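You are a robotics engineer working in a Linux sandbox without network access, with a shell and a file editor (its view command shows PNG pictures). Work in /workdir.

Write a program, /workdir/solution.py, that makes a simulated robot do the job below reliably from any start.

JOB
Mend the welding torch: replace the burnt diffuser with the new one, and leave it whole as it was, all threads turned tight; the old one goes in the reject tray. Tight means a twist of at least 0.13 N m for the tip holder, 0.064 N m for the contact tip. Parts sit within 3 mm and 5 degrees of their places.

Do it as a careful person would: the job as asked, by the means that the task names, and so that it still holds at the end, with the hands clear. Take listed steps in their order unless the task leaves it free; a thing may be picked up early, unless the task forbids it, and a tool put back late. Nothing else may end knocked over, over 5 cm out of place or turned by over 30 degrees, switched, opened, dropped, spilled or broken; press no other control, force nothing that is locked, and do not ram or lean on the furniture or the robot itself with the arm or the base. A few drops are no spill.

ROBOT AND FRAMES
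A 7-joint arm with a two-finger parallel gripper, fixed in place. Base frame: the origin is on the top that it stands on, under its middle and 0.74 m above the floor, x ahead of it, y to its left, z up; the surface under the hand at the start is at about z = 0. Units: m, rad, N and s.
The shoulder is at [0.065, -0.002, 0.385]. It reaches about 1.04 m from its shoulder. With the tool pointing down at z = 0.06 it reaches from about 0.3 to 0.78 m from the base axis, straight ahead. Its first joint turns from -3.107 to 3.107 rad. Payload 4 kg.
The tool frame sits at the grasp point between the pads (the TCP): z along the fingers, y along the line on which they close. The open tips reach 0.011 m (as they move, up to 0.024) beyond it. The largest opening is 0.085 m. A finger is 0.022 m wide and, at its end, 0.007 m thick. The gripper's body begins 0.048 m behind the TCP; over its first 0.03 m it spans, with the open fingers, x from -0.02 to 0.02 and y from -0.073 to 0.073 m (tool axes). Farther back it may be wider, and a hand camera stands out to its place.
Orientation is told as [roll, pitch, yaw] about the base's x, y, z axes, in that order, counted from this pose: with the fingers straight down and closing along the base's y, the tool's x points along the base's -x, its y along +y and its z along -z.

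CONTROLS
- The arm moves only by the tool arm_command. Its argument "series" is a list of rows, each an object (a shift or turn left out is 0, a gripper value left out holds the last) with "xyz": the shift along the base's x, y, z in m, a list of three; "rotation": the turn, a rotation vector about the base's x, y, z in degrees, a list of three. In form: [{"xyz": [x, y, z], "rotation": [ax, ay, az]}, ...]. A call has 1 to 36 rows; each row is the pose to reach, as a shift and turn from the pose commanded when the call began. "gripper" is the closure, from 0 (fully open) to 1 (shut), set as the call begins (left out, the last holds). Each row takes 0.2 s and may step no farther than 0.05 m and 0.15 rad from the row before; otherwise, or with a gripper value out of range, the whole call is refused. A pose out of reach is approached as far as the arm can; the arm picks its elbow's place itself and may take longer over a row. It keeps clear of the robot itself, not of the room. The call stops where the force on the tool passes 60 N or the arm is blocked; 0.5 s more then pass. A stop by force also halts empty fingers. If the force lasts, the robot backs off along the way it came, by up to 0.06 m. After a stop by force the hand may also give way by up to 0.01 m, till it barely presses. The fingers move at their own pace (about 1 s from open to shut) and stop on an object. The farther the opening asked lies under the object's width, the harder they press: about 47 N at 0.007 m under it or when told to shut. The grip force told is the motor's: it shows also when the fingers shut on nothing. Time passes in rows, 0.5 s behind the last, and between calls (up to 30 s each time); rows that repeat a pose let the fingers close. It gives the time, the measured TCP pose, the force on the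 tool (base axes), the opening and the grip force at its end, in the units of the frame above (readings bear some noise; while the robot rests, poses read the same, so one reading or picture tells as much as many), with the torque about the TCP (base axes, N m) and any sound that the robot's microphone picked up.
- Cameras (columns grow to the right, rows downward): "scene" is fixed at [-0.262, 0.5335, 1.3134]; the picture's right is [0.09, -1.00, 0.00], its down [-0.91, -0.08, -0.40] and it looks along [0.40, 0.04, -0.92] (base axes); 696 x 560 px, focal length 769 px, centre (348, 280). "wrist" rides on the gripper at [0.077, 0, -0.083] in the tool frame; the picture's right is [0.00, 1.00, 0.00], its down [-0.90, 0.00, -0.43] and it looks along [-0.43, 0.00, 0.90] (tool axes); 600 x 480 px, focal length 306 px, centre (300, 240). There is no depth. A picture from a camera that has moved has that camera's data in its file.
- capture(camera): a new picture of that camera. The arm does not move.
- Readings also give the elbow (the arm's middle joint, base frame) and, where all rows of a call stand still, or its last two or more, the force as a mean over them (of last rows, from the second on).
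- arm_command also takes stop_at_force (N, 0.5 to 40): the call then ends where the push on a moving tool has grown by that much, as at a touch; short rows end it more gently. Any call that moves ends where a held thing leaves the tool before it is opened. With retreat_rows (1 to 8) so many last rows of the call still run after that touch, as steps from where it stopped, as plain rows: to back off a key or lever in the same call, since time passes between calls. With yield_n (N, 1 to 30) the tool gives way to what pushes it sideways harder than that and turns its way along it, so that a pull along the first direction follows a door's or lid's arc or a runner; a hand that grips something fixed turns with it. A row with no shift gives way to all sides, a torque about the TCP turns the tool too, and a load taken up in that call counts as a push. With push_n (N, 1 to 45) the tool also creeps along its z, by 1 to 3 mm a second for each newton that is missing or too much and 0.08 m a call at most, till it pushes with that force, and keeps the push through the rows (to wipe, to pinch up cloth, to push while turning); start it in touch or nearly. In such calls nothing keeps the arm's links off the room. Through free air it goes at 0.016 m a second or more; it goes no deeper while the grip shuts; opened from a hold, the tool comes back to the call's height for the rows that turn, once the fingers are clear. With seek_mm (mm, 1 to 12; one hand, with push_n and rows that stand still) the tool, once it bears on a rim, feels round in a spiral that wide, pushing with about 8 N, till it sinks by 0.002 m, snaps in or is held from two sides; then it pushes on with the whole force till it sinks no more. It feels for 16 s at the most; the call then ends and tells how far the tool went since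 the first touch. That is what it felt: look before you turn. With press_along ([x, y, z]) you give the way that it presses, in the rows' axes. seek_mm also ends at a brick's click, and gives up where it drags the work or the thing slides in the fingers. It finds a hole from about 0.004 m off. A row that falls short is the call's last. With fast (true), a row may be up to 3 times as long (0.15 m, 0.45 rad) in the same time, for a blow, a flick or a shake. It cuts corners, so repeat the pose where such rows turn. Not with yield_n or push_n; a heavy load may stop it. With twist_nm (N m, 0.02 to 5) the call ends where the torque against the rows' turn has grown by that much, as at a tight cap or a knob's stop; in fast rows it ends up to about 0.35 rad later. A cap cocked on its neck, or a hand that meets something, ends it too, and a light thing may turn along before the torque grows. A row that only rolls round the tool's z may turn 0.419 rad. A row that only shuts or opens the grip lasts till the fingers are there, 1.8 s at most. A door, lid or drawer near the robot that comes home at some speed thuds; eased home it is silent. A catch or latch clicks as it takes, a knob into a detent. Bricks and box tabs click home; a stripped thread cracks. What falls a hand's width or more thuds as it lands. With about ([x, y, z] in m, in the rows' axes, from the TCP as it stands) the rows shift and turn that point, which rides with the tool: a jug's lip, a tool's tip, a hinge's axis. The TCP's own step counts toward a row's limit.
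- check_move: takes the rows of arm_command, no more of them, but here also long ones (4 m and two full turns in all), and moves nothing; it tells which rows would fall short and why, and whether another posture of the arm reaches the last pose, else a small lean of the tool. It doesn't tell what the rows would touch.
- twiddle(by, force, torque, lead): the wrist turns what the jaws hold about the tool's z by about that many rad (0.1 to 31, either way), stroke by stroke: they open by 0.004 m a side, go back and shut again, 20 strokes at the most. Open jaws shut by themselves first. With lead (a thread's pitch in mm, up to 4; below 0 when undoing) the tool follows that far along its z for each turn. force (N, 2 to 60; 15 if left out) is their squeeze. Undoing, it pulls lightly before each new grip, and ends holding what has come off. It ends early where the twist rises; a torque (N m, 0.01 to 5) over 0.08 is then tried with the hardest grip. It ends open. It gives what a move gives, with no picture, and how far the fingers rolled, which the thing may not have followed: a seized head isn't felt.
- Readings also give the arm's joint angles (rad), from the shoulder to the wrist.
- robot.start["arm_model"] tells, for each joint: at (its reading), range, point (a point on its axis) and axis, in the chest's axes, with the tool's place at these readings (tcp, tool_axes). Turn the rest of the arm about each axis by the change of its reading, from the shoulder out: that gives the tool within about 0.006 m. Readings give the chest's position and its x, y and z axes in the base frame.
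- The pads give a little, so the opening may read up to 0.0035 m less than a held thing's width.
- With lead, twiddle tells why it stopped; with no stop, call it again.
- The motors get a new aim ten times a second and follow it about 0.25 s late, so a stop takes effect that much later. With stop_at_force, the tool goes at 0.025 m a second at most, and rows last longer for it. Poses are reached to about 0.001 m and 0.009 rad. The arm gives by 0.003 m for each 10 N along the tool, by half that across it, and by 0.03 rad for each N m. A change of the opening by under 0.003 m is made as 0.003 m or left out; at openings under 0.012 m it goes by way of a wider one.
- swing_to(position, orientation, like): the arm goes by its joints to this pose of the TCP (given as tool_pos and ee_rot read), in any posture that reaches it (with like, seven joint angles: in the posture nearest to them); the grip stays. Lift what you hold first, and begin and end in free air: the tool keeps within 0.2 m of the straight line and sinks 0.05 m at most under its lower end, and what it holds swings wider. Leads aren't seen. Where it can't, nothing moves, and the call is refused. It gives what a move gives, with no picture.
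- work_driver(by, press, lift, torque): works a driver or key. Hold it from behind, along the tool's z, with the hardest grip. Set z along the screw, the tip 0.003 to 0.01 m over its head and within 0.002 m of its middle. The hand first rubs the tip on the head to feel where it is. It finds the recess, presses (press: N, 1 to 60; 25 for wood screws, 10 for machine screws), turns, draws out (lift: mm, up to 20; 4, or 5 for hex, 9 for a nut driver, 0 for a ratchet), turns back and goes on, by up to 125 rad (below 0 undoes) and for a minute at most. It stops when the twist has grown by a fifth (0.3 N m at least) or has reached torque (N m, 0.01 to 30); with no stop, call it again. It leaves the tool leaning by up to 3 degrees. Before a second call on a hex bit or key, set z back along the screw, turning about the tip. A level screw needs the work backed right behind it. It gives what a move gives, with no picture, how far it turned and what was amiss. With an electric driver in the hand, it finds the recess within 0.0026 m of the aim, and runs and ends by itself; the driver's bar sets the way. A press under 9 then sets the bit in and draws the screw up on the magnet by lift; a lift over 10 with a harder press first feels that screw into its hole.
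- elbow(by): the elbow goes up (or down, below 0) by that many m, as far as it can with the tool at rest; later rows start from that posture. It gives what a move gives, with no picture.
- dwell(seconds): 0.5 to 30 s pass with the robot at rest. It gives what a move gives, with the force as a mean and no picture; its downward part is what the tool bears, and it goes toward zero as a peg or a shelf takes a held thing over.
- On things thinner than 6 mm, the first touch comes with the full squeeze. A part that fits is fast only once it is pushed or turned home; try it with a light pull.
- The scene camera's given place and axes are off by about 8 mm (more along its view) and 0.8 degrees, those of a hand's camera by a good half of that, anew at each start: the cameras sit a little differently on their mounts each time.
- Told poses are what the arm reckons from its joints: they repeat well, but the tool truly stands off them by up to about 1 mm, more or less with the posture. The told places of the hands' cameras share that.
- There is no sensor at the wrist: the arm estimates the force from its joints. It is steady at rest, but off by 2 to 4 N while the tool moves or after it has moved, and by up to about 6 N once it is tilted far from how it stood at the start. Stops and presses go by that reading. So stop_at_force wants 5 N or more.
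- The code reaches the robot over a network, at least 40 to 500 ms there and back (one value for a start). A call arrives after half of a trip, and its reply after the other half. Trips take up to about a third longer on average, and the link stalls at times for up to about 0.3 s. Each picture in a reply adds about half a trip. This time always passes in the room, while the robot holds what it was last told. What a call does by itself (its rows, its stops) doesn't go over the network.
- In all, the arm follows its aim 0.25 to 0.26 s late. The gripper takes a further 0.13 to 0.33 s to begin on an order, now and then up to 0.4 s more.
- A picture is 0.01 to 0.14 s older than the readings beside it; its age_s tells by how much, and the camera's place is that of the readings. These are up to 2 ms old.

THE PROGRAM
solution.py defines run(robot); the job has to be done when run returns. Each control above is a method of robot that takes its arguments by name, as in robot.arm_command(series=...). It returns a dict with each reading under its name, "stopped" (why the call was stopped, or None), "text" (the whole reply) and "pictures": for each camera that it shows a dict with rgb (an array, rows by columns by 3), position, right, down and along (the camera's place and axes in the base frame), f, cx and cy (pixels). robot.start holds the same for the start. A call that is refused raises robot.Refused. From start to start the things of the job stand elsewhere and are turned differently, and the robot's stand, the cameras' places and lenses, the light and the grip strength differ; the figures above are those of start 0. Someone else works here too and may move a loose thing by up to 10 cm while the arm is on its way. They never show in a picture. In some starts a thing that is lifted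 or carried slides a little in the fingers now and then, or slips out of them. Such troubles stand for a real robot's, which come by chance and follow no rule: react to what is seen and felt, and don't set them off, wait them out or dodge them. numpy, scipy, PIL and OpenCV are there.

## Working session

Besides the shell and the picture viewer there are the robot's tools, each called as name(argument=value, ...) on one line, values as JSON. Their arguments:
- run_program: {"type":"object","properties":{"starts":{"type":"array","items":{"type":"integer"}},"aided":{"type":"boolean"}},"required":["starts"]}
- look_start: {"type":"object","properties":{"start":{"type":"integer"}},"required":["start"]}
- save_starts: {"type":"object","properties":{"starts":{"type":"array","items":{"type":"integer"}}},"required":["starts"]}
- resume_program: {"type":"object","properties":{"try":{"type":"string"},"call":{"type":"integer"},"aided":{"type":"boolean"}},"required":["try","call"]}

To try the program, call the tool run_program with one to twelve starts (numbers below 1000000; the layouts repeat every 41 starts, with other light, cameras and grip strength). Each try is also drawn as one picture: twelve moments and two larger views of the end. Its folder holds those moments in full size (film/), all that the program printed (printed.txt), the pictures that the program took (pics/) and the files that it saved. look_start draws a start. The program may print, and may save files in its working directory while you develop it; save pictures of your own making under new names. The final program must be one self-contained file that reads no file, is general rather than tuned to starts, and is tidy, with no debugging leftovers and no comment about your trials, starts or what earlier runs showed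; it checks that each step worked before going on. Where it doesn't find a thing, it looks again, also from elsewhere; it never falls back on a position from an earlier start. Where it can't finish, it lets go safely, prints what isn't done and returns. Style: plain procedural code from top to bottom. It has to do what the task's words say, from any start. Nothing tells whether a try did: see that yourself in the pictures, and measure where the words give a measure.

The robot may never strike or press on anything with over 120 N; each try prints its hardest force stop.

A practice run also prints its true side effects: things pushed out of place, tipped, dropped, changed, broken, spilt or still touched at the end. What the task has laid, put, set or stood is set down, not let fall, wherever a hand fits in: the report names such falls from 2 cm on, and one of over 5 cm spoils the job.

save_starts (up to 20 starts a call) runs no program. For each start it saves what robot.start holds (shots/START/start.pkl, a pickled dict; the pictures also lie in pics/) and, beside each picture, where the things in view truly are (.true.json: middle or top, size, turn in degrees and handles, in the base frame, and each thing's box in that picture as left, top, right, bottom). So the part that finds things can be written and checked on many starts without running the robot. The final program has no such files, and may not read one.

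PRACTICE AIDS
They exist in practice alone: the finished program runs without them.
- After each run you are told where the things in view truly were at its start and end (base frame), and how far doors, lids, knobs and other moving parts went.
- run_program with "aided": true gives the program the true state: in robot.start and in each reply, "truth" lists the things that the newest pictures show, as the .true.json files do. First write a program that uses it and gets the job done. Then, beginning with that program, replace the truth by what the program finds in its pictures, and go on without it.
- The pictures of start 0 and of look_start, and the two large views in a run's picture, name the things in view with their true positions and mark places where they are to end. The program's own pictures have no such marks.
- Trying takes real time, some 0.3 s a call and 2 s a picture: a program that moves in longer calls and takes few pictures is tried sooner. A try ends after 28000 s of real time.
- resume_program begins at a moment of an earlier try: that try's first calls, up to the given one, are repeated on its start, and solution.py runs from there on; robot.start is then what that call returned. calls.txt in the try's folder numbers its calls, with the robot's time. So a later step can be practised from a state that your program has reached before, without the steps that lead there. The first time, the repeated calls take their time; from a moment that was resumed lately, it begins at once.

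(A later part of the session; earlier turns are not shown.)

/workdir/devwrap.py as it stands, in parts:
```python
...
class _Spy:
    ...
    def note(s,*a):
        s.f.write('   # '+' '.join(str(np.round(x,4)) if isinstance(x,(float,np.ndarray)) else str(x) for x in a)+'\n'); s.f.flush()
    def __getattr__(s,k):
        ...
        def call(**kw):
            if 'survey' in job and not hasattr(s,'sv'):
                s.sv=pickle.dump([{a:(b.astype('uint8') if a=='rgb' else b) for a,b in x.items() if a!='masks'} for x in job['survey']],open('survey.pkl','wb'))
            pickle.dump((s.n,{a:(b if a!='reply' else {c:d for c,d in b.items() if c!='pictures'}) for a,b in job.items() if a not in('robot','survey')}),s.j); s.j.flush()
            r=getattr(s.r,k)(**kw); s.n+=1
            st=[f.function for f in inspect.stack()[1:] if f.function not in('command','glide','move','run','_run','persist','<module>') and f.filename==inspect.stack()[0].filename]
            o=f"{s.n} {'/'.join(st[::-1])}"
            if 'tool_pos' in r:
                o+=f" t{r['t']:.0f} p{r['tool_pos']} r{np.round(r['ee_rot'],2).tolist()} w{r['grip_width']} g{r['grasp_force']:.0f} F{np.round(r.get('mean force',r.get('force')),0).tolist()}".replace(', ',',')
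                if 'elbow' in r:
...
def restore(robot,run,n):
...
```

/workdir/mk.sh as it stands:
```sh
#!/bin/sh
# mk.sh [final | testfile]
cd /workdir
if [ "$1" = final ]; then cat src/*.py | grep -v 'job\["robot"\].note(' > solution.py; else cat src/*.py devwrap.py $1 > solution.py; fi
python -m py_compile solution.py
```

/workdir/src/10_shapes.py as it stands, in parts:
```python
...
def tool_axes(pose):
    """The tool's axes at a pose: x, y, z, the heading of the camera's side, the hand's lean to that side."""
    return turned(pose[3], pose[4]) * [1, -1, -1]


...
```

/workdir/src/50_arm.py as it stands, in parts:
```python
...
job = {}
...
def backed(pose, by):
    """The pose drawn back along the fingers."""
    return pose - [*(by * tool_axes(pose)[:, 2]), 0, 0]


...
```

run_program(starts=[4,25], aided=true)

```text
start 4: the program ran to its end; ended at 1030 s after 302 calls; force stops 0; side effects: none; picture: runs/018_start4/film.png
truly, at the start (base frame, m): new diffuser middle [0.625, 0.104, 0.009], turned -105.0 degrees; contact tip middle [0.52, 0.22, 0.161], turned -180.0 degrees; torch nozzle middle [0.52, 0.22, 0.133], turned 180.0 degrees; scrap top [0.77, 0.23, 0.004], turned 180.0 degrees; torch leaflet middle [0.441, -0.058, 0.133], turned -169.0 degrees
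truly, at the end (base frame, m): contact tip middle [0.52, 0.22, 0.16], turned 158.0 degrees; torch nozzle middle [0.52, 0.22, 0.133], turned -169.0 degrees; burnt diffuser middle [0.751, 0.224, 0.013], turned 174.0 degrees; scrap top [0.771, 0.23, 0.004], turned 180.0 degrees; peg block middle [0.35, 0.28, 0.01], turned 180.0 degrees; tip block middle [0.31, 0.18, 0.007], turned 180.0 degrees; torch leaflet middle [0.441, -0.058, 0.133], turned -169.0 degrees; reject tray middle [0.771, 0.23, 0.015], turned 180.0 degrees

start 25: the program ran to its end; ended at 685 s after 218 calls; force stops 0; side effects: none; picture: runs/018_start25/film.png
truly, at the start (base frame, m): new diffuser middle [0.011, 0.631, 0.009], turned -122.0 degrees; contact tip middle [0.18, 0.52, 0.161], turned -90.0 degrees; torch nozzle middle [0.18, 0.52, 0.133], turned -90.0 degrees; scrap top [0.17, 0.77, 0.004], turned -90.0 degrees; peg block middle [0.12, 0.35, 0.01], turned -90.0 degrees
truly, at the end (base frame, m): insulating ring middle [0.18, 0.52, 0.109], turned -90.0 degrees; new diffuser middle [0.011, 0.631, 0.009], turned -122.0 degrees; tip holder middle [0.055, 0.419, 0.009], turned -63.0 degrees; contact tip middle [0.037, 0.409, 0.009], turned -63.0 degrees; torch nozzle middle [0.24, 0.4, 0.043], turned -101.0 degrees; burnt diffuser middle [0.18, 0.52, 0.12], turned -90.0 degrees; scrap top [0.17, 0.77, 0.004], turned -90.0 degrees; peg block middle [0.12, 0.35, 0.01], turned -90.0 degrees; tip block middle [0.22, 0.31, 0.007], turned -90.0 degrees; torch leaflet middle [0.436, 0.407, 0.133], turned -90.0 degrees; reject tray middle [0.17, 0.77, 0.015], turned -90.0 degrees
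[55] Trying again: the tip holder slipped out of the fingers.
[78] Trying again: the arm did not get through (it fell short).
[101] Trying again: the arm did not get through (it fell short).
[124] Trying again: the arm did not get through (it fell short).
[147] Trying again: the arm did not get through (it fell short).
[170] Trying again: the arm did not get through (it fell short).
[193] Trying again: the arm did not get through (it fell short).
[216] Trying again: the arm did not get through (it fell short).
[218] CRASH Unfinished('a step kept going wrong')
```

```bash
cd /workdir && grep -E "TOUCH|SEEK|# offset|^[0-9]+ TEST t" runs/018_start4/trace.txt | sed -E 's/tool_pos.*//; s/ r\[[^]]*\]//; s/\|.*HAND/HAND/' | grep -v "TEST t.*F\[[^,]*,[^,]*,-\?[0-3].0\] HAND" | cut -c1-260; sed -n '/^52 /,/^79 /p' runs/018_start25/trace.txt | grep -v "look$" | cut -c1-220; grep -c ELBOW runs/018*/trace.txt
```

```text
   # offset [-0.  0.  0.]
   # TOUCH new diffuser 0.0012 0 [0.0008 0.0002 0.0003]
   # offset [0.0003 0.0001 0.    ]
   # TOUCH new diffuser -0.001 0.001 [-0.0003  0.0006  0.0176]
104 TEST t436 p[0.5211,0.2197,0.1392] w0.0196 g43 F[-1.0,-2.0,6.0] STOP stopped in row 3: it sank and bears again, or is held from two sides; the commanded pose is now the measured o HAND[-1,-1,19]t1
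   # SEEK [ 0.0006 -0.0006  0.0002] t: 435.8 / 
   # offset [-0.0001  0.0002  0.    ]
   # TOUCH new diffuser 0 -0.002 [ 0.0003 -0.0007  0.0177]
110 TEST t449 p[0.5208,0.2209,0.1393] w0.0196 g43 F[-1.0,-1.0,6.0] STOP stopped in row 3: it sank and bears again, or is held from two sides; the commanded pose is now the measured o HAND[-1,0,19]t1
   # SEEK [0.0003 0.0006 0.0003] t: 448.7 / 
   # offset [0.0001 0.0004 0.    ]
   # TOUCH new diffuser -0.003 0 [-0.0028  0.0004  0.0267]
116 TEST t463 p[0.5203,0.2198,0.1391] w0.0196 g43 F[-1.0,-1.0,6.0] STOP stopped in row 3: it sank and bears again, or is held from two sides; the commanded pose is now the measured o HAND[0,0,19]t1
   # SEEK [-0.0002 -0.0005  0.0001] t: 463.0 / 
   # offset [-0.      0.0003  0.    ]
   # offset [0.0001 0.0004 0.    ]
   # offset [-0.      0.0006  0.    ]
   # TOUCH tip holder 0.0012 0 [0.0006 0.0004 0.0077]
   # offset [-0.      0.0007  0.    ]
   # TOUCH tip holder -0.001 0.001 [0.0005 0.0001 0.0078]
   # offset [-0.0003  0.0002  0.    ]
   # TOUCH tip holder 0 -0.002 [-0.0002 -0.0004  0.0078]
   # offset [0.0003 0.0004 0.    ]
   # TOUCH tip holder -0.003 0 [-0.0033 -0.0006  0.0087]
   # offset [0.0004 0.0003 0.    ]
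   # offset [-0.0005  0.0001  0.    ]
   # offset [0.0003 0.0005 0.    ]
   # TOUCH nozzle 0.0012 0 [0.0007 0.0002 0.0013]
   # offset [-0.0002  0.0005  0.    ]
   # TOUCH nozzle -0.001 0.001 [-0.0011  0.0005  0.039 ]
249 TEST t914 p[0.5208,0.219,0.1609] w0.0272 g42 F[-0.0,-1.0,4.0] STOP stopped in row 3: it sank and bears again, or is held from two sides; the commanded pose is now the measured o HAND[-1,0,27]t1
   # SEEK [ 0.0003 -0.0013  0.0009] t: 914.3 / 
   # offset [0.0001 0.0001 0.    ]
   # TOUCH nozzle 0 -0.002 [ 0.0003 -0.0017  0.0208]
257 TEST t937 p[0.5216,0.2217,0.161] w0.0272 g42 F[-1.0,-1.0,5.0] STOP stopped in row 3: it sank and bears again, or is held from two sides; the commanded pose is now the measured o HAND[0,0,27]t1
   # SEEK [0.0011 0.0014 0.001 ] t: 936.6 / 
   # offset [-0.0007 -0.0001  0.    ]
   # TOUCH nozzle -0.003 0 [-0.0024 -0.0001  0.0603]
264 TEST t957 p[0.5182,0.2209,0.1802] w0.0268 g42 F[0.0,-1.0,4.0] STOP stopped in row 3: it sank and bears again, or is held from two sides; the commanded pose is now the measured o HAND[-1,0,26]t2
   # SEEK [-0.0023  0.0006  0.0202] t: 956.9 / 
   # offset [-0.0014 -0.      0.    ]
   # offset [0.0003 0.0005 0.    ]
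52 TEST/take_off/unscrew_holder/twiddle t362 p[0.1801,0.5201,0.1703] r[0.0,-0.0,1.59] w0.0172 g62 F[-1.0,2.0,-2.0] ELBOW-0.18 rolled -2.443 STOP it has come off its thread and is still held | contact tip [0.18,0.52,0.174
53 TEST/take_off t364 p[0.18,0.5206,0.202] r[0.0,-0.0,1.59] w0.0172 g63 F[-1.0,2.0,-3.0] ELBOW-0.18
54 TEST/take_off/park/set_down/travel t370 p[0.0811,0.4718,0.1247] r[0.0,0.01,-1.01] w0.0168 g63 F[-1.0,1.0,0.0] ELBOW-0.07
55 TEST/take_off/park/set_down/travel t372 p[0.0601,0.4609,0.0905] r[-0.0,-0.01,-1.57] w0.0 g37 F[0.0,1.0,-2.0] STOP stopped in row 6: the held thing left the tool; the commanded pose is now the measured one
   # PRINT Trying again: the tip holder slipped out of the fingers.
56 TEST/back_off/set_fingers t373 p[0.0598,0.4607,0.0904] r[-0.0,-0.01,-1.57] w0.0456 g0 F[0.0,0.0,-2.0]
57 TEST/back_off t375 p[0.0602,0.4606,0.1602] r[-0.0,-0.01,-1.57] w0.0456 g0 F[0.0,0.0,-1.0] ELBOW-0.04
58 TEST/take_off/grip_flats/grip_on_torch/set_fingers t376 p[0.0601,0.4605,0.1601] r[-0.0,-0.01,-1.57] w0.0356 g0 F[0.0,1.0,-1.0] ELBOW-0.04
59 TEST/take_off/grip_flats/grip_on_torch/travel t378 p[0.1798,0.521,0.2269] r[0.0,-0.0,-2.1] w0.0356 g0 F[1.0,1.0,-1.0]
60 TEST/take_off/grip_flats/grip_on_torch t380 p[0.1797,0.5207,0.207] r[-0.0,0.0,-2.09] w0.0356 g0 F[-1.0,1.0,0.0]
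61 TEST/take_off/grip_flats/grip_on_torch/lower t383 p[0.1802,0.5207,0.1568] r[-0.0,0.0,-2.09] w0.0356 g0 F[-1.0,1.0,2.0]
62 TEST/take_off/grip_flats/grip_on_torch/close_on/set_fingers t384 p[0.1802,0.5207,0.1568] r[-0.0,0.0,-2.09] w0.0104 g0 F[-1.0,1.0,2.0]
63 TEST/take_off/back_off/set_fingers t386 p[0.1802,0.5207,0.1567] r[-0.0,0.0,-2.09] w0.0456 g0 F[-1.0,1.0,2.0]
64 TEST/take_off/back_off t388 p[0.18,0.5209,0.2273] r[0.0,-0.0,-2.09] w0.0456 g0 F[-2.0,-1.0,-2.0]
65 TEST/take_off/pick_up/lift/find/look_round/travel t390 p[0.0599,0.4604,0.2998] r[0.0,0.0,-2.97] w0.0456 g0 F[0.0,-0.0,-0.0]
66 TEST/take_off/pick_up/lift/find/look_round/look | insulating ring [0.18,0.52,0.109] y-90 t0 | tip holder [0.055,0.419,0.009] y-63 t90 | burnt diffuser [0.18,0.52,0.12] y-90 t0
67 TEST/take_off/pick_up/lift/find/look_round/travel t395 p[0.06,0.4609,0.2993] r[0.0,0.0,-1.58] w0.0456 g0 F[-2.0,-1.0,1.0]
69 TEST/take_off/pick_up/lift/find/look_round/travel t399 p[0.0603,0.4609,0.3003] r[0.0,0.01,-0.17] w0.0456 g0 F[-1.0,1.0,0.0] ELBOW-0.08
   # spots [[0.0561 0.4209 0.    ]
 [0.2561 0.3969 0.    ]
 [0.4161 0.1849 0.    ]]
71 TEST/take_off/pick_up/lift/find/examine/look_round/travel t402 p[0.0559,0.4209,0.125] r[-0.0,-0.0,-0.16] w0.0456 g0 F[-1.0,1.0,0.0] ELBOW-0.08
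73 TEST/take_off/pick_up/lift/find/examine/look_round/travel t406 p[0.056,0.4209,0.1248] r[0.0,-0.0,-1.56] w0.0456 g0 F[-1.0,0.0,-1.0]
75 TEST/take_off/pick_up/lift/find/examine/look_round/travel t410 p[0.0557,0.4212,0.1252] r[0.0,0.0,-2.96] w0.0456 g0 F[1.0,-1.0,1.0] ELBOW0.06
   # measure tip holder 1.01 [0.0038 0.0015]
   # measure tip holder 1.09 [0.0031 0.0005]
   # measure tip holder 1.16 [0.0039 0.0006]
   # lying? tip holder [ 0.0567  0.4203 -2.6717] 0.8803 0.0
   # grip [ 0.0403  0.412   0.026   0.4699 -0.9   ] 0.017 0.6708 0.035
77 TEST/take_off/pick_up/lift/set_fingers t412 p[0.0558,0.4213,0.1253] r[-0.0,0.0,-2.96] w0.0356 g0 F[1.0,-0.0,1.0] ELBOW0.06
78 TEST/take_off/pick_up/lift/travel t417 p[0.0108,0.3974,0.0765] r[0.01,0.71,-2.74] w0.0356 g0 F[-1.0,-0.0,0.0] ELBOW-0.11
   # PRINT Trying again: the arm did not get through (it fell short).
79 TEST/back_off/set_fingers t419 p[0.0109,0.3972,0.0763] r[-0.0,0.71,-2.74] w0.0456 g0 F[-1.0,-0.0,0.0] ELBOW-0.11
runs/018_start25/trace.txt:150
runs/018_start4/trace.txt:75
```

```bash
cd /workdir && grep ELBOW runs/018_start4/trace.txt | sed -E 's/^([0-9]+) TEST[^ ]*\/([a-z_]+) .* r\[[^,]*,[^,]*,([^]]*)\].*ELBOW([-0-9.]+).*/\1:\2:\3:\4/' | tr '\n' ' ' | fold -w 220; echo;  grep ELBOW runs/018_start25/trace.txt | sed -E 's/^([0-9]+) TEST[^ ]*\/([a-z_]+) .* r\[[^,]*,[^,]*,([^]]*)\].*ELBOW([-0-9.]+).*/\1:\3:\4/' | tr '\n' ' ' | fold -w 220
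cat > x2.py <<'E'

def TEST(robot):
    restore(robot,'018_start25',77)
    note(robot.start)
    r=robot.r
    def chk(poses):
        rows=[{"xyz": (pose[:3] - job["aim"]).tolist(),"rotation": Rotation.from_matrix(tool_axes(pose) @ job["axes"].T).as_rotvec(degrees=True).tolist()} for pose in poses]
        try:
            a=r.check_move(series=rows); print({k:v for k,v in a.items() if k!='pictures'})
        except Exception as e: print('EXC',e)
    g=np.array([0.0403,0.412,0.026,0.4699,-0.9])
    chk([backed(g,0.06),g])
    g=np.array([0.0403,0.412,0.026,0.4699,0.3])
    chk([backed(g,0.06),g])
    g=np.array([0.2,0.95,0.026,1.4,0.0])
    chk([backed(g,0.06),g])
    a=r.elbow(by=0.1); print(a['text'][:900])
    a=r.elbow(by=0.1); print(a['text'][:900])
E
./mk.sh x2.py
```

```text
2:travel:-2.7:-0.05 4:travel:-0.92:-0.11 6:travel:-0.9:-0.12 8:travel:-2.69:-0.04 10:travel:-2.65:-0.04 20:travel:-1.56:-0.10 22:set_fingers:-1.56:-0.10 23:travel:-2.7:-0.05 24:grip_on_torch:-2.69:-0.05 25:lower:-2.7:-0.
06 26:set_fingers:-2.7:-0.06 27:take_off:-2.7:-0.05 28:travel:-2.44:-0.06 29:set_down:-2.44:-0.06 30:lower:-2.44:-0.06 31:lower:-2.44:-0.06 32:set_fingers:-2.44:-0.06 33:set_down:-2.44:-0.06 34:set_fingers:-2.44:-0.06 35
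:travel:-2.6:-0.06 36:grip_on_torch:-2.6:-0.05 37:lower:-2.6:-0.06 38:set_fingers:-2.6:-0.06 39:twiddle:0.54:-0.18 40:twiddle:0.54:-0.18 41:twiddle:0.53:-0.17 42:twiddle:0.53:-0.17 43:twiddle:0.53:-0.17 44:twiddle:0.53:-
0.17 45:twiddle:0.53:-0.17 46:twiddle:0.53:-0.17 47:twiddle:0.53:-0.16 48:twiddle:0.53:-0.16 49:twiddle:0.52:-0.16 50:twiddle:0.52:-0.16 51:twiddle:0.88:-0.18 52:take_off:0.88:-0.18 53:travel:-1.71:-0.06 80:travel:1.93:0
.04 84:travel:-1.56:-0.08 86:set_fingers:-1.56:-0.08 119:travel:-2.18:-0.05 120:set_down:-2.18:-0.04 121:lower:-2.18:-0.04 122:lower:-2.18:-0.04 123:set_fingers:-2.18:-0.04 124:set_down:-2.18:-0.05 127:travel:-2.18:-0.04
 129:travel:-0.78:-0.11 131:set_fingers:-0.78:-0.11 134:lift:-2.18:-0.04 137:lift:-2.18:-0.04 147:travel:-1.43:-0.08 151:travel:2.05:0.05 153:set_fingers:2.05:0.05 188:travel:-1.44:-0.09 192:travel:2.05:0.05 194:set_fing
ers:2.05:0.05 206:twiddle:0.44:0.12 207:twiddle:0.44:0.12 208:twiddle:0.44:0.12 209:twiddle:0.44:0.12 210:twiddle:0.43:0.12 211:twiddle:0.43:0.13 212:twiddle:0.43:0.12 213:twiddle:0.43:0.12 214:twiddle:0.44:0.13 215:twid
dle:0.44:0.13 216:twiddle:0.44:0.13 217:twiddle:0.44:0.13 223:travel:-1.03:-0.09 227:travel:2.45:0.04 229:set_fingers:2.44:0.04 273:travel:-1.03:-0.10 277:travel:2.45:0.04 
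1:-1.81:0.06 7:-1.79:0.08 9:-1.78:0.08 11:2.7:0.16 13:2.74:0.13 15:-2.88:0.08 22:-1.79:0.05 23:-1.8:0.05 24:-1.8:0.05 25:-1.8:0.05 26:-1.8:0.05 27:-1.99:0.05 28:-1.99:0.05 29:-2.0:0.05 30:-2.0:0.04 31:-2.0:0.05 32:-2.0:0
.05 33:-2.0:0.05 34:-2.09:0.06 35:-2.1:0.06 36:-2.09:0.06 37:-2.09:0.06 38:1.05:-0.12 39:1.05:-0.12 40:1.04:-0.14 41:1.04:-0.14 42:1.04:-0.15 43:1.04:-0.15 44:1.04:-0.16 45:1.04:-0.16 46:1.04:-0.16 47:1.04:-0.16 48:1.04:
-0.16 49:1.04:-0.16 50:-0.85:-0.08 51:-0.85:-0.08 52:1.59:-0.18 53:1.59:-0.18 54:-1.01:-0.07 57:-1.57:-0.04 58:-1.57:-0.04 69:-0.17:-0.08 71:-0.16:-0.08 75:-2.96:0.06 77:-2.96:0.06 78:-2.74:-0.11 79:-2.74:-0.11 80:-2.74:
-0.11 81:-2.74:-0.11 82:-2.09:-0.21 83:-2.09:-0.21 84:-2.09:-0.21 85:-2.09:-0.21 86:-2.09:-0.21 87:-2.09:-0.21 88:-2.96:-0.19 90:-1.56:-0.25 92:-0.17:-0.27 94:-0.16:-0.29 96:-1.57:-0.28 98:-2.96:-0.27 100:-2.96:-0.27 101
:-2.74:-0.11 102:-2.74:-0.11 103:-2.74:-0.11 104:-2.74:-0.11 105:-2.1:-0.21 106:-2.09:-0.21 107:-2.09:-0.21 108:-2.09:-0.21 109:-2.09:-0.21 110:-2.09:-0.21 111:-2.97:-0.19 113:-1.56:-0.25 115:-0.16:-0.27 117:-0.16:-0.29 
119:-1.56:-0.29 121:-2.96:-0.27 123:-2.96:-0.27 124:-2.74:-0.11 125:-2.74:-0.11 126:-2.73:-0.11 127:-2.73:-0.11 128:-2.1:-0.21 129:-2.1:-0.21 130:-2.09:-0.21 131:-2.09:-0.21 132:-2.09:-0.21 133:-2.09:-0.21 134:-2.97:-0.1
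9 136:-1.56:-0.25 138:-0.16:-0.27 140:-0.16:-0.29 142:-1.56:-0.28 144:-2.96:-0.27 146:-2.96:-0.27 147:-2.74:-0.11 148:-2.74:-0.11 149:-2.73:-0.11 150:-2.73:-0.11 151:-2.09:-0.19 152:-2.09:-0.19 153:-2.09:-0.20 154:-2.1:-
0.20 155:-2.1:-0.20 156:-2.1:-0.19 157:-2.96:-0.17 159:-1.56:-0.23 161:-0.16:-0.27 163:-0.16:-0.28 165:-1.57:-0.27 167:-2.96:-0.25 169:-2.96:-0.25 170:-2.74:-0.11 171:-2.74:-0.11 172:-2.74:-0.11 173:-2.74:-0.11 174:-2.09
:-0.20 175:-2.09:-0.20 176:-2.09:-0.21 177:-2.09:-0.21 178:-2.09:-0.21 179:-2.09:-0.20 180:-2.96:-0.18 182:-1.57:-0.24 184:-0.16:-0.27 186:-0.14:-0.29 188:-1.54:-0.28 190:-2.95:-0.26 192:-2.95:-0.26 193:-2.72:-0.12 194:-
2.72:-0.12 195:-2.72:-0.12 196:-2.72:-0.12 197:-2.09:-0.20 198:-2.09:-0.20 199:-2.1:-0.20 200:-2.1:-0.20 201:-2.1:-0.20 202:-2.1:-0.19 203:-2.96:-0.17 205:-1.56:-0.24 207:-0.16:-0.27 209:-0.17:-0.29 211:-1.56:-0.27 213:-
2.96:-0.25 215:-2.96:-0.25 216:-2.72:-0.12 217:-2.72:-0.12 218:-2.72:-0.12 
```

resume_program(try="runs/018_start25", call=77)

```text
start 25: the program ran to its end; ended at 412 s after 0 calls; force stops 0; side effects: none; picture: runs/019_start25/film.png
truly, at the start (base frame, m): new diffuser middle [0.011, 0.631, 0.009], turned -122.0 degrees; contact tip middle [0.18, 0.52, 0.161], turned -90.0 degrees; torch nozzle middle [0.18, 0.52, 0.133], turned -90.0 degrees; scrap top [0.17, 0.77, 0.004], turned -90.0 degrees; peg block middle [0.12, 0.35, 0.01], turned -90.0 degrees
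truly, at the end (base frame, m): new diffuser middle [0.011, 0.631, 0.009], turned -122.0 degrees; tip holder middle [0.055, 0.419, 0.009], turned -63.0 degrees; contact tip middle [0.037, 0.409, 0.009], turned -63.0 degrees; torch nozzle middle [0.24, 0.4, 0.043], turned -101.0 degrees; burnt diffuser middle [0.18, 0.52, 0.12], turned -90.0 degrees; scrap top [0.17, 0.77, 0.004], turned -90.0 degrees; peg block middle [0.12, 0.35, 0.01], turned -90.0 degrees; tip block middle [0.22, 0.31, 0.007], turned -90.0 degrees; torch leaflet middle [0.436, 0.407, 0.133], turned -90.0 degrees; reject tray middle [0.17, 0.77, 0.015], turned -90.0 degrees
[0] CRASH FileNotFoundError(2, 'No such file or directory')
```

```bash
cd /workdir && ls runs/018_start25 runs/019_start25; tail -5 runs/019_start25/trace.txt; head -20 exp.py
```

```text
runs/018_start25:
calls.txt
film
film.png
jobs.pkl
pics
pics.pkl
printed.txt
solution.py
trace.txt

runs/019_start25:
calls.txt
film
film.png
jobs.pkl
printed.txt
solution.py
trace.txt
  File "solution.py", line 1113, in restore
    job['survey']=[{**x,'rgb':np.float32(x['rgb'])} for x in pickle.load(open(f'/workdir/runs/{run}/survey.pkl','rb'))]
                                                                         ~~~~^^^^^^^^^^^^^^^^^^^^^^^^^^^^^^^^^^^^^^^^
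FileNotFoundError: [Errno 2] No such file or directory: '/workdir/runs/018_start25/survey.pkl'

def run(robot):
    job.update({"robot": robot, "mount": np.zeros(6), "held": None, "things": {}, "parts": {}, "last seen": {}})
    note(robot.start); find_torch()
    T=job['things']['torch']; travel(upright(T,0.38),0.38); move([upright(T,0.26)])
    f=open('o.txt','w'); c=np.zeros(3); p0=job['pose'][:3].copy()
    def go(tag,d,n=1,hold=1,**kw):
        nonlocal c
        d=np.array(d)/1000; rows=[{'xyz':list(d*(i+1)/n)} for i in range(n)]
        r=robot.arm_command(series=rows+rows[-1:]*hold,**kw); note(r); c=c+d
        f.write(f"{tag}{np.round((job['pose'][:3]-p0-c)*1e3,1).tolist()}".replace(' ','')+' ')
    for i in range(4): go('still',[0,0,0])
    f.write('\n')
    for i in range(8): go('z',[0,0,10*(-1)**i])
    f.write('\n')
    for i in range(8): go('zslow',[0,0,-3],3)
    f.write('\n')
    for i in range(8): go('x',[0.3,0,0])
    f.write('\n')
    for i in range(8): go('y',[0,0.3*(-1)**i,0])
    f.write('\n')
```

```bash
cd /workdir && sed -i "s/not hasattr(s,'sv')/'sv' not in s.__dict__/" devwrap.py && sed -i "s/^    job\['survey'\]=\[{/    if __import__('os').path.exists(f'\/workdir\/runs\/{run}\/survey.pkl'): job['survey']=[{/" devwrap.py && ./mk.sh x2.py
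```

```text
(no output)
```

resume_program(try="runs/018_start25", call=77)

```text
start 25: the program ran to its end; ended at 414 s after 5 calls; force stops 0; side effects: none; picture: runs/020_start25/film.png
truly, at the start (base frame, m): new diffuser middle [0.011, 0.631, 0.009], turned -122.0 degrees; contact tip middle [0.18, 0.52, 0.161], turned -90.0 degrees; torch nozzle middle [0.18, 0.52, 0.133], turned -90.0 degrees; scrap top [0.17, 0.77, 0.004], turned -90.0 degrees; peg block middle [0.12, 0.35, 0.01], turned -90.0 degrees
truly, at the end (base frame, m): new diffuser middle [0.011, 0.631, 0.009], turned -122.0 degrees; tip holder middle [0.055, 0.419, 0.009], turned -63.0 degrees; contact tip middle [0.037, 0.409, 0.009], turned -63.0 degrees; torch nozzle middle [0.24, 0.4, 0.043], turned -101.0 degrees; burnt diffuser middle [0.18, 0.52, 0.12], turned -90.0 degrees; scrap top [0.17, 0.77, 0.004], turned -90.0 degrees; peg block middle [0.12, 0.35, 0.01], turned -90.0 degrees; tip block middle [0.22, 0.31, 0.007], turned -90.0 degrees; torch leaflet middle [0.436, 0.407, 0.133], turned -90.0 degrees; reject tray middle [0.17, 0.77, 0.015], turned -90.0 degrees
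[0] {'stopped': None, 'text': "would fall short: row 1, 2 (row 1: the arm would meet the robot's body; short by 0.023 m and 0.244 rad; another posture of the arm reaches the last pose)", 'would fall short': "row 1, 2 (row 1: the arm would meet the robot's body; short by 0.023 m and 0.244 rad; another posture of the arm reaches the last pose)"}
[0] {'stopped': None, 'text': 'every row is in reach', 'every row is in reach': ''}
[0] {'stopped': None, 'text': 'would fall short: row 1, 2 (row 1: joint 4 at its end (1 is at the shoulder); short by 0.226 m and 0.489 rad; no clear posture reaches the last pose from here)', 'would fall short': 'row 1, 2 (row 1: joint 4 at its end (1 is at the shoulder); short by 0.226 m and 0.489 rad; no clear posture reaches the last pose from here)'}
[0] t: 413.5
tool_pos: [0.0564, 0.4209, 0.1251]
ee_rot: [0.0, 0.002, -2.962]
force: [0.7, -0.7, 1.1]
ft_torque: [0.02, 0.16, 0.06]
grip_width: 0.0356
grasp_force: 0.1
joint angles: [1.712, 0.693, 0.194, 1.95, -0.248, 0.52, -1.168]
elbow: [0.0271, 0.268, 0.7081]
out of reach, approached as far as the arm can: row 1
chest position: [-0.0001, -0.0002, 0.3848]
chest axes: [[1.0, 0.0, 0.0], [0.0, 1.0, 0.0], [0.0, 0.0, 1.0]]
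[0] t: 414.4
tool_pos: [0.0564, 0.4208, 0.125]
ee_rot: [0.0, 0.002, -2.962]
force: [0.8, -0.7, 1.1]
ft_torque: [0.0, 0.16, 0.06]
grip_width: 0.0356
grasp_force: 0.0
joint angles: [1.712, 0.693, 0.195, 1.95, -0.248, 0.522, -1.168]
elbow: [0.0271, 0.268, 0.7081]
out of reach, approached as far as the arm can: row 1
chest position: [-0.0001, -0.0002, 0.3848]
chest axes: [[1.0, 0.0, 0.0], [0.0, 1.0, 0.0], [0.0, 0.0, 1.0]]
```

```bash
cd /workdir && cat > x2.py <<'E'

def TEST(robot):
    restore(robot,'018_start25',94)
    note(robot.start)
    print(robot.start['elbow'],robot.start['joint angles'])
    for by in (0.2,0.03,0.01):
        a=robot.elbow(by=by); print(a['t'],a['elbow'],a['joint angles'],a['tool_pos'],a['stopped'])
E
./mk.sh x2.py
```

```text
(no output)
```

resume_program(try="runs/018_start25", call=94)

```text
start 25: the program ran to its end; ended at 453 s after 3 calls; force stops 0; side effects: none; picture: runs/021_start25/film.png
truly, at the start (base frame, m): new diffuser middle [0.011, 0.631, 0.009], turned -122.0 degrees; contact tip middle [0.18, 0.52, 0.161], turned -90.0 degrees; torch nozzle middle [0.18, 0.52, 0.133], turned -90.0 degrees; scrap top [0.17, 0.77, 0.004], turned -90.0 degrees; peg block middle [0.12, 0.35, 0.01], turned -90.0 degrees
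truly, at the end (base frame, m): new diffuser middle [0.011, 0.631, 0.009], turned -122.0 degrees; tip holder middle [0.055, 0.419, 0.009], turned -63.0 degrees; contact tip middle [0.037, 0.409, 0.009], turned -63.0 degrees; torch nozzle middle [0.24, 0.4, 0.043], turned -101.0 degrees; burnt diffuser middle [0.18, 0.52, 0.12], turned -90.0 degrees; scrap top [0.17, 0.77, 0.004], turned -90.0 degrees; peg block middle [0.12, 0.35, 0.01], turned -90.0 degrees; tip block middle [0.22, 0.31, 0.007], turned -90.0 degrees; torch leaflet middle [0.436, 0.407, 0.133], turned -90.0 degrees; reject tray middle [0.17, 0.77, 0.015], turned -90.0 degrees
[0] [0.347, 0.3009, 0.4502] [0.838, 1.429, -1.546, 1.918, 1.447, 1.499, 0.234]
[1] 450.8 [0.2381, 0.2771, 0.648] [1.023, 0.908, -0.873, 1.927, 0.991, 0.81, 0.518] [0.0563, 0.4199, 0.1253] None
[2] 452.1 [0.197, 0.273, 0.674] [1.127, 0.822, -0.682, 1.93, 0.819, 0.689, 0.661] [0.0559, 0.4199, 0.1251] None
[3] 453.1 [0.188, 0.272, 0.679] [1.154, 0.806, -0.639, 1.932, 0.777, 0.667, 0.698] [0.0561, 0.4199, 0.1251] None
```

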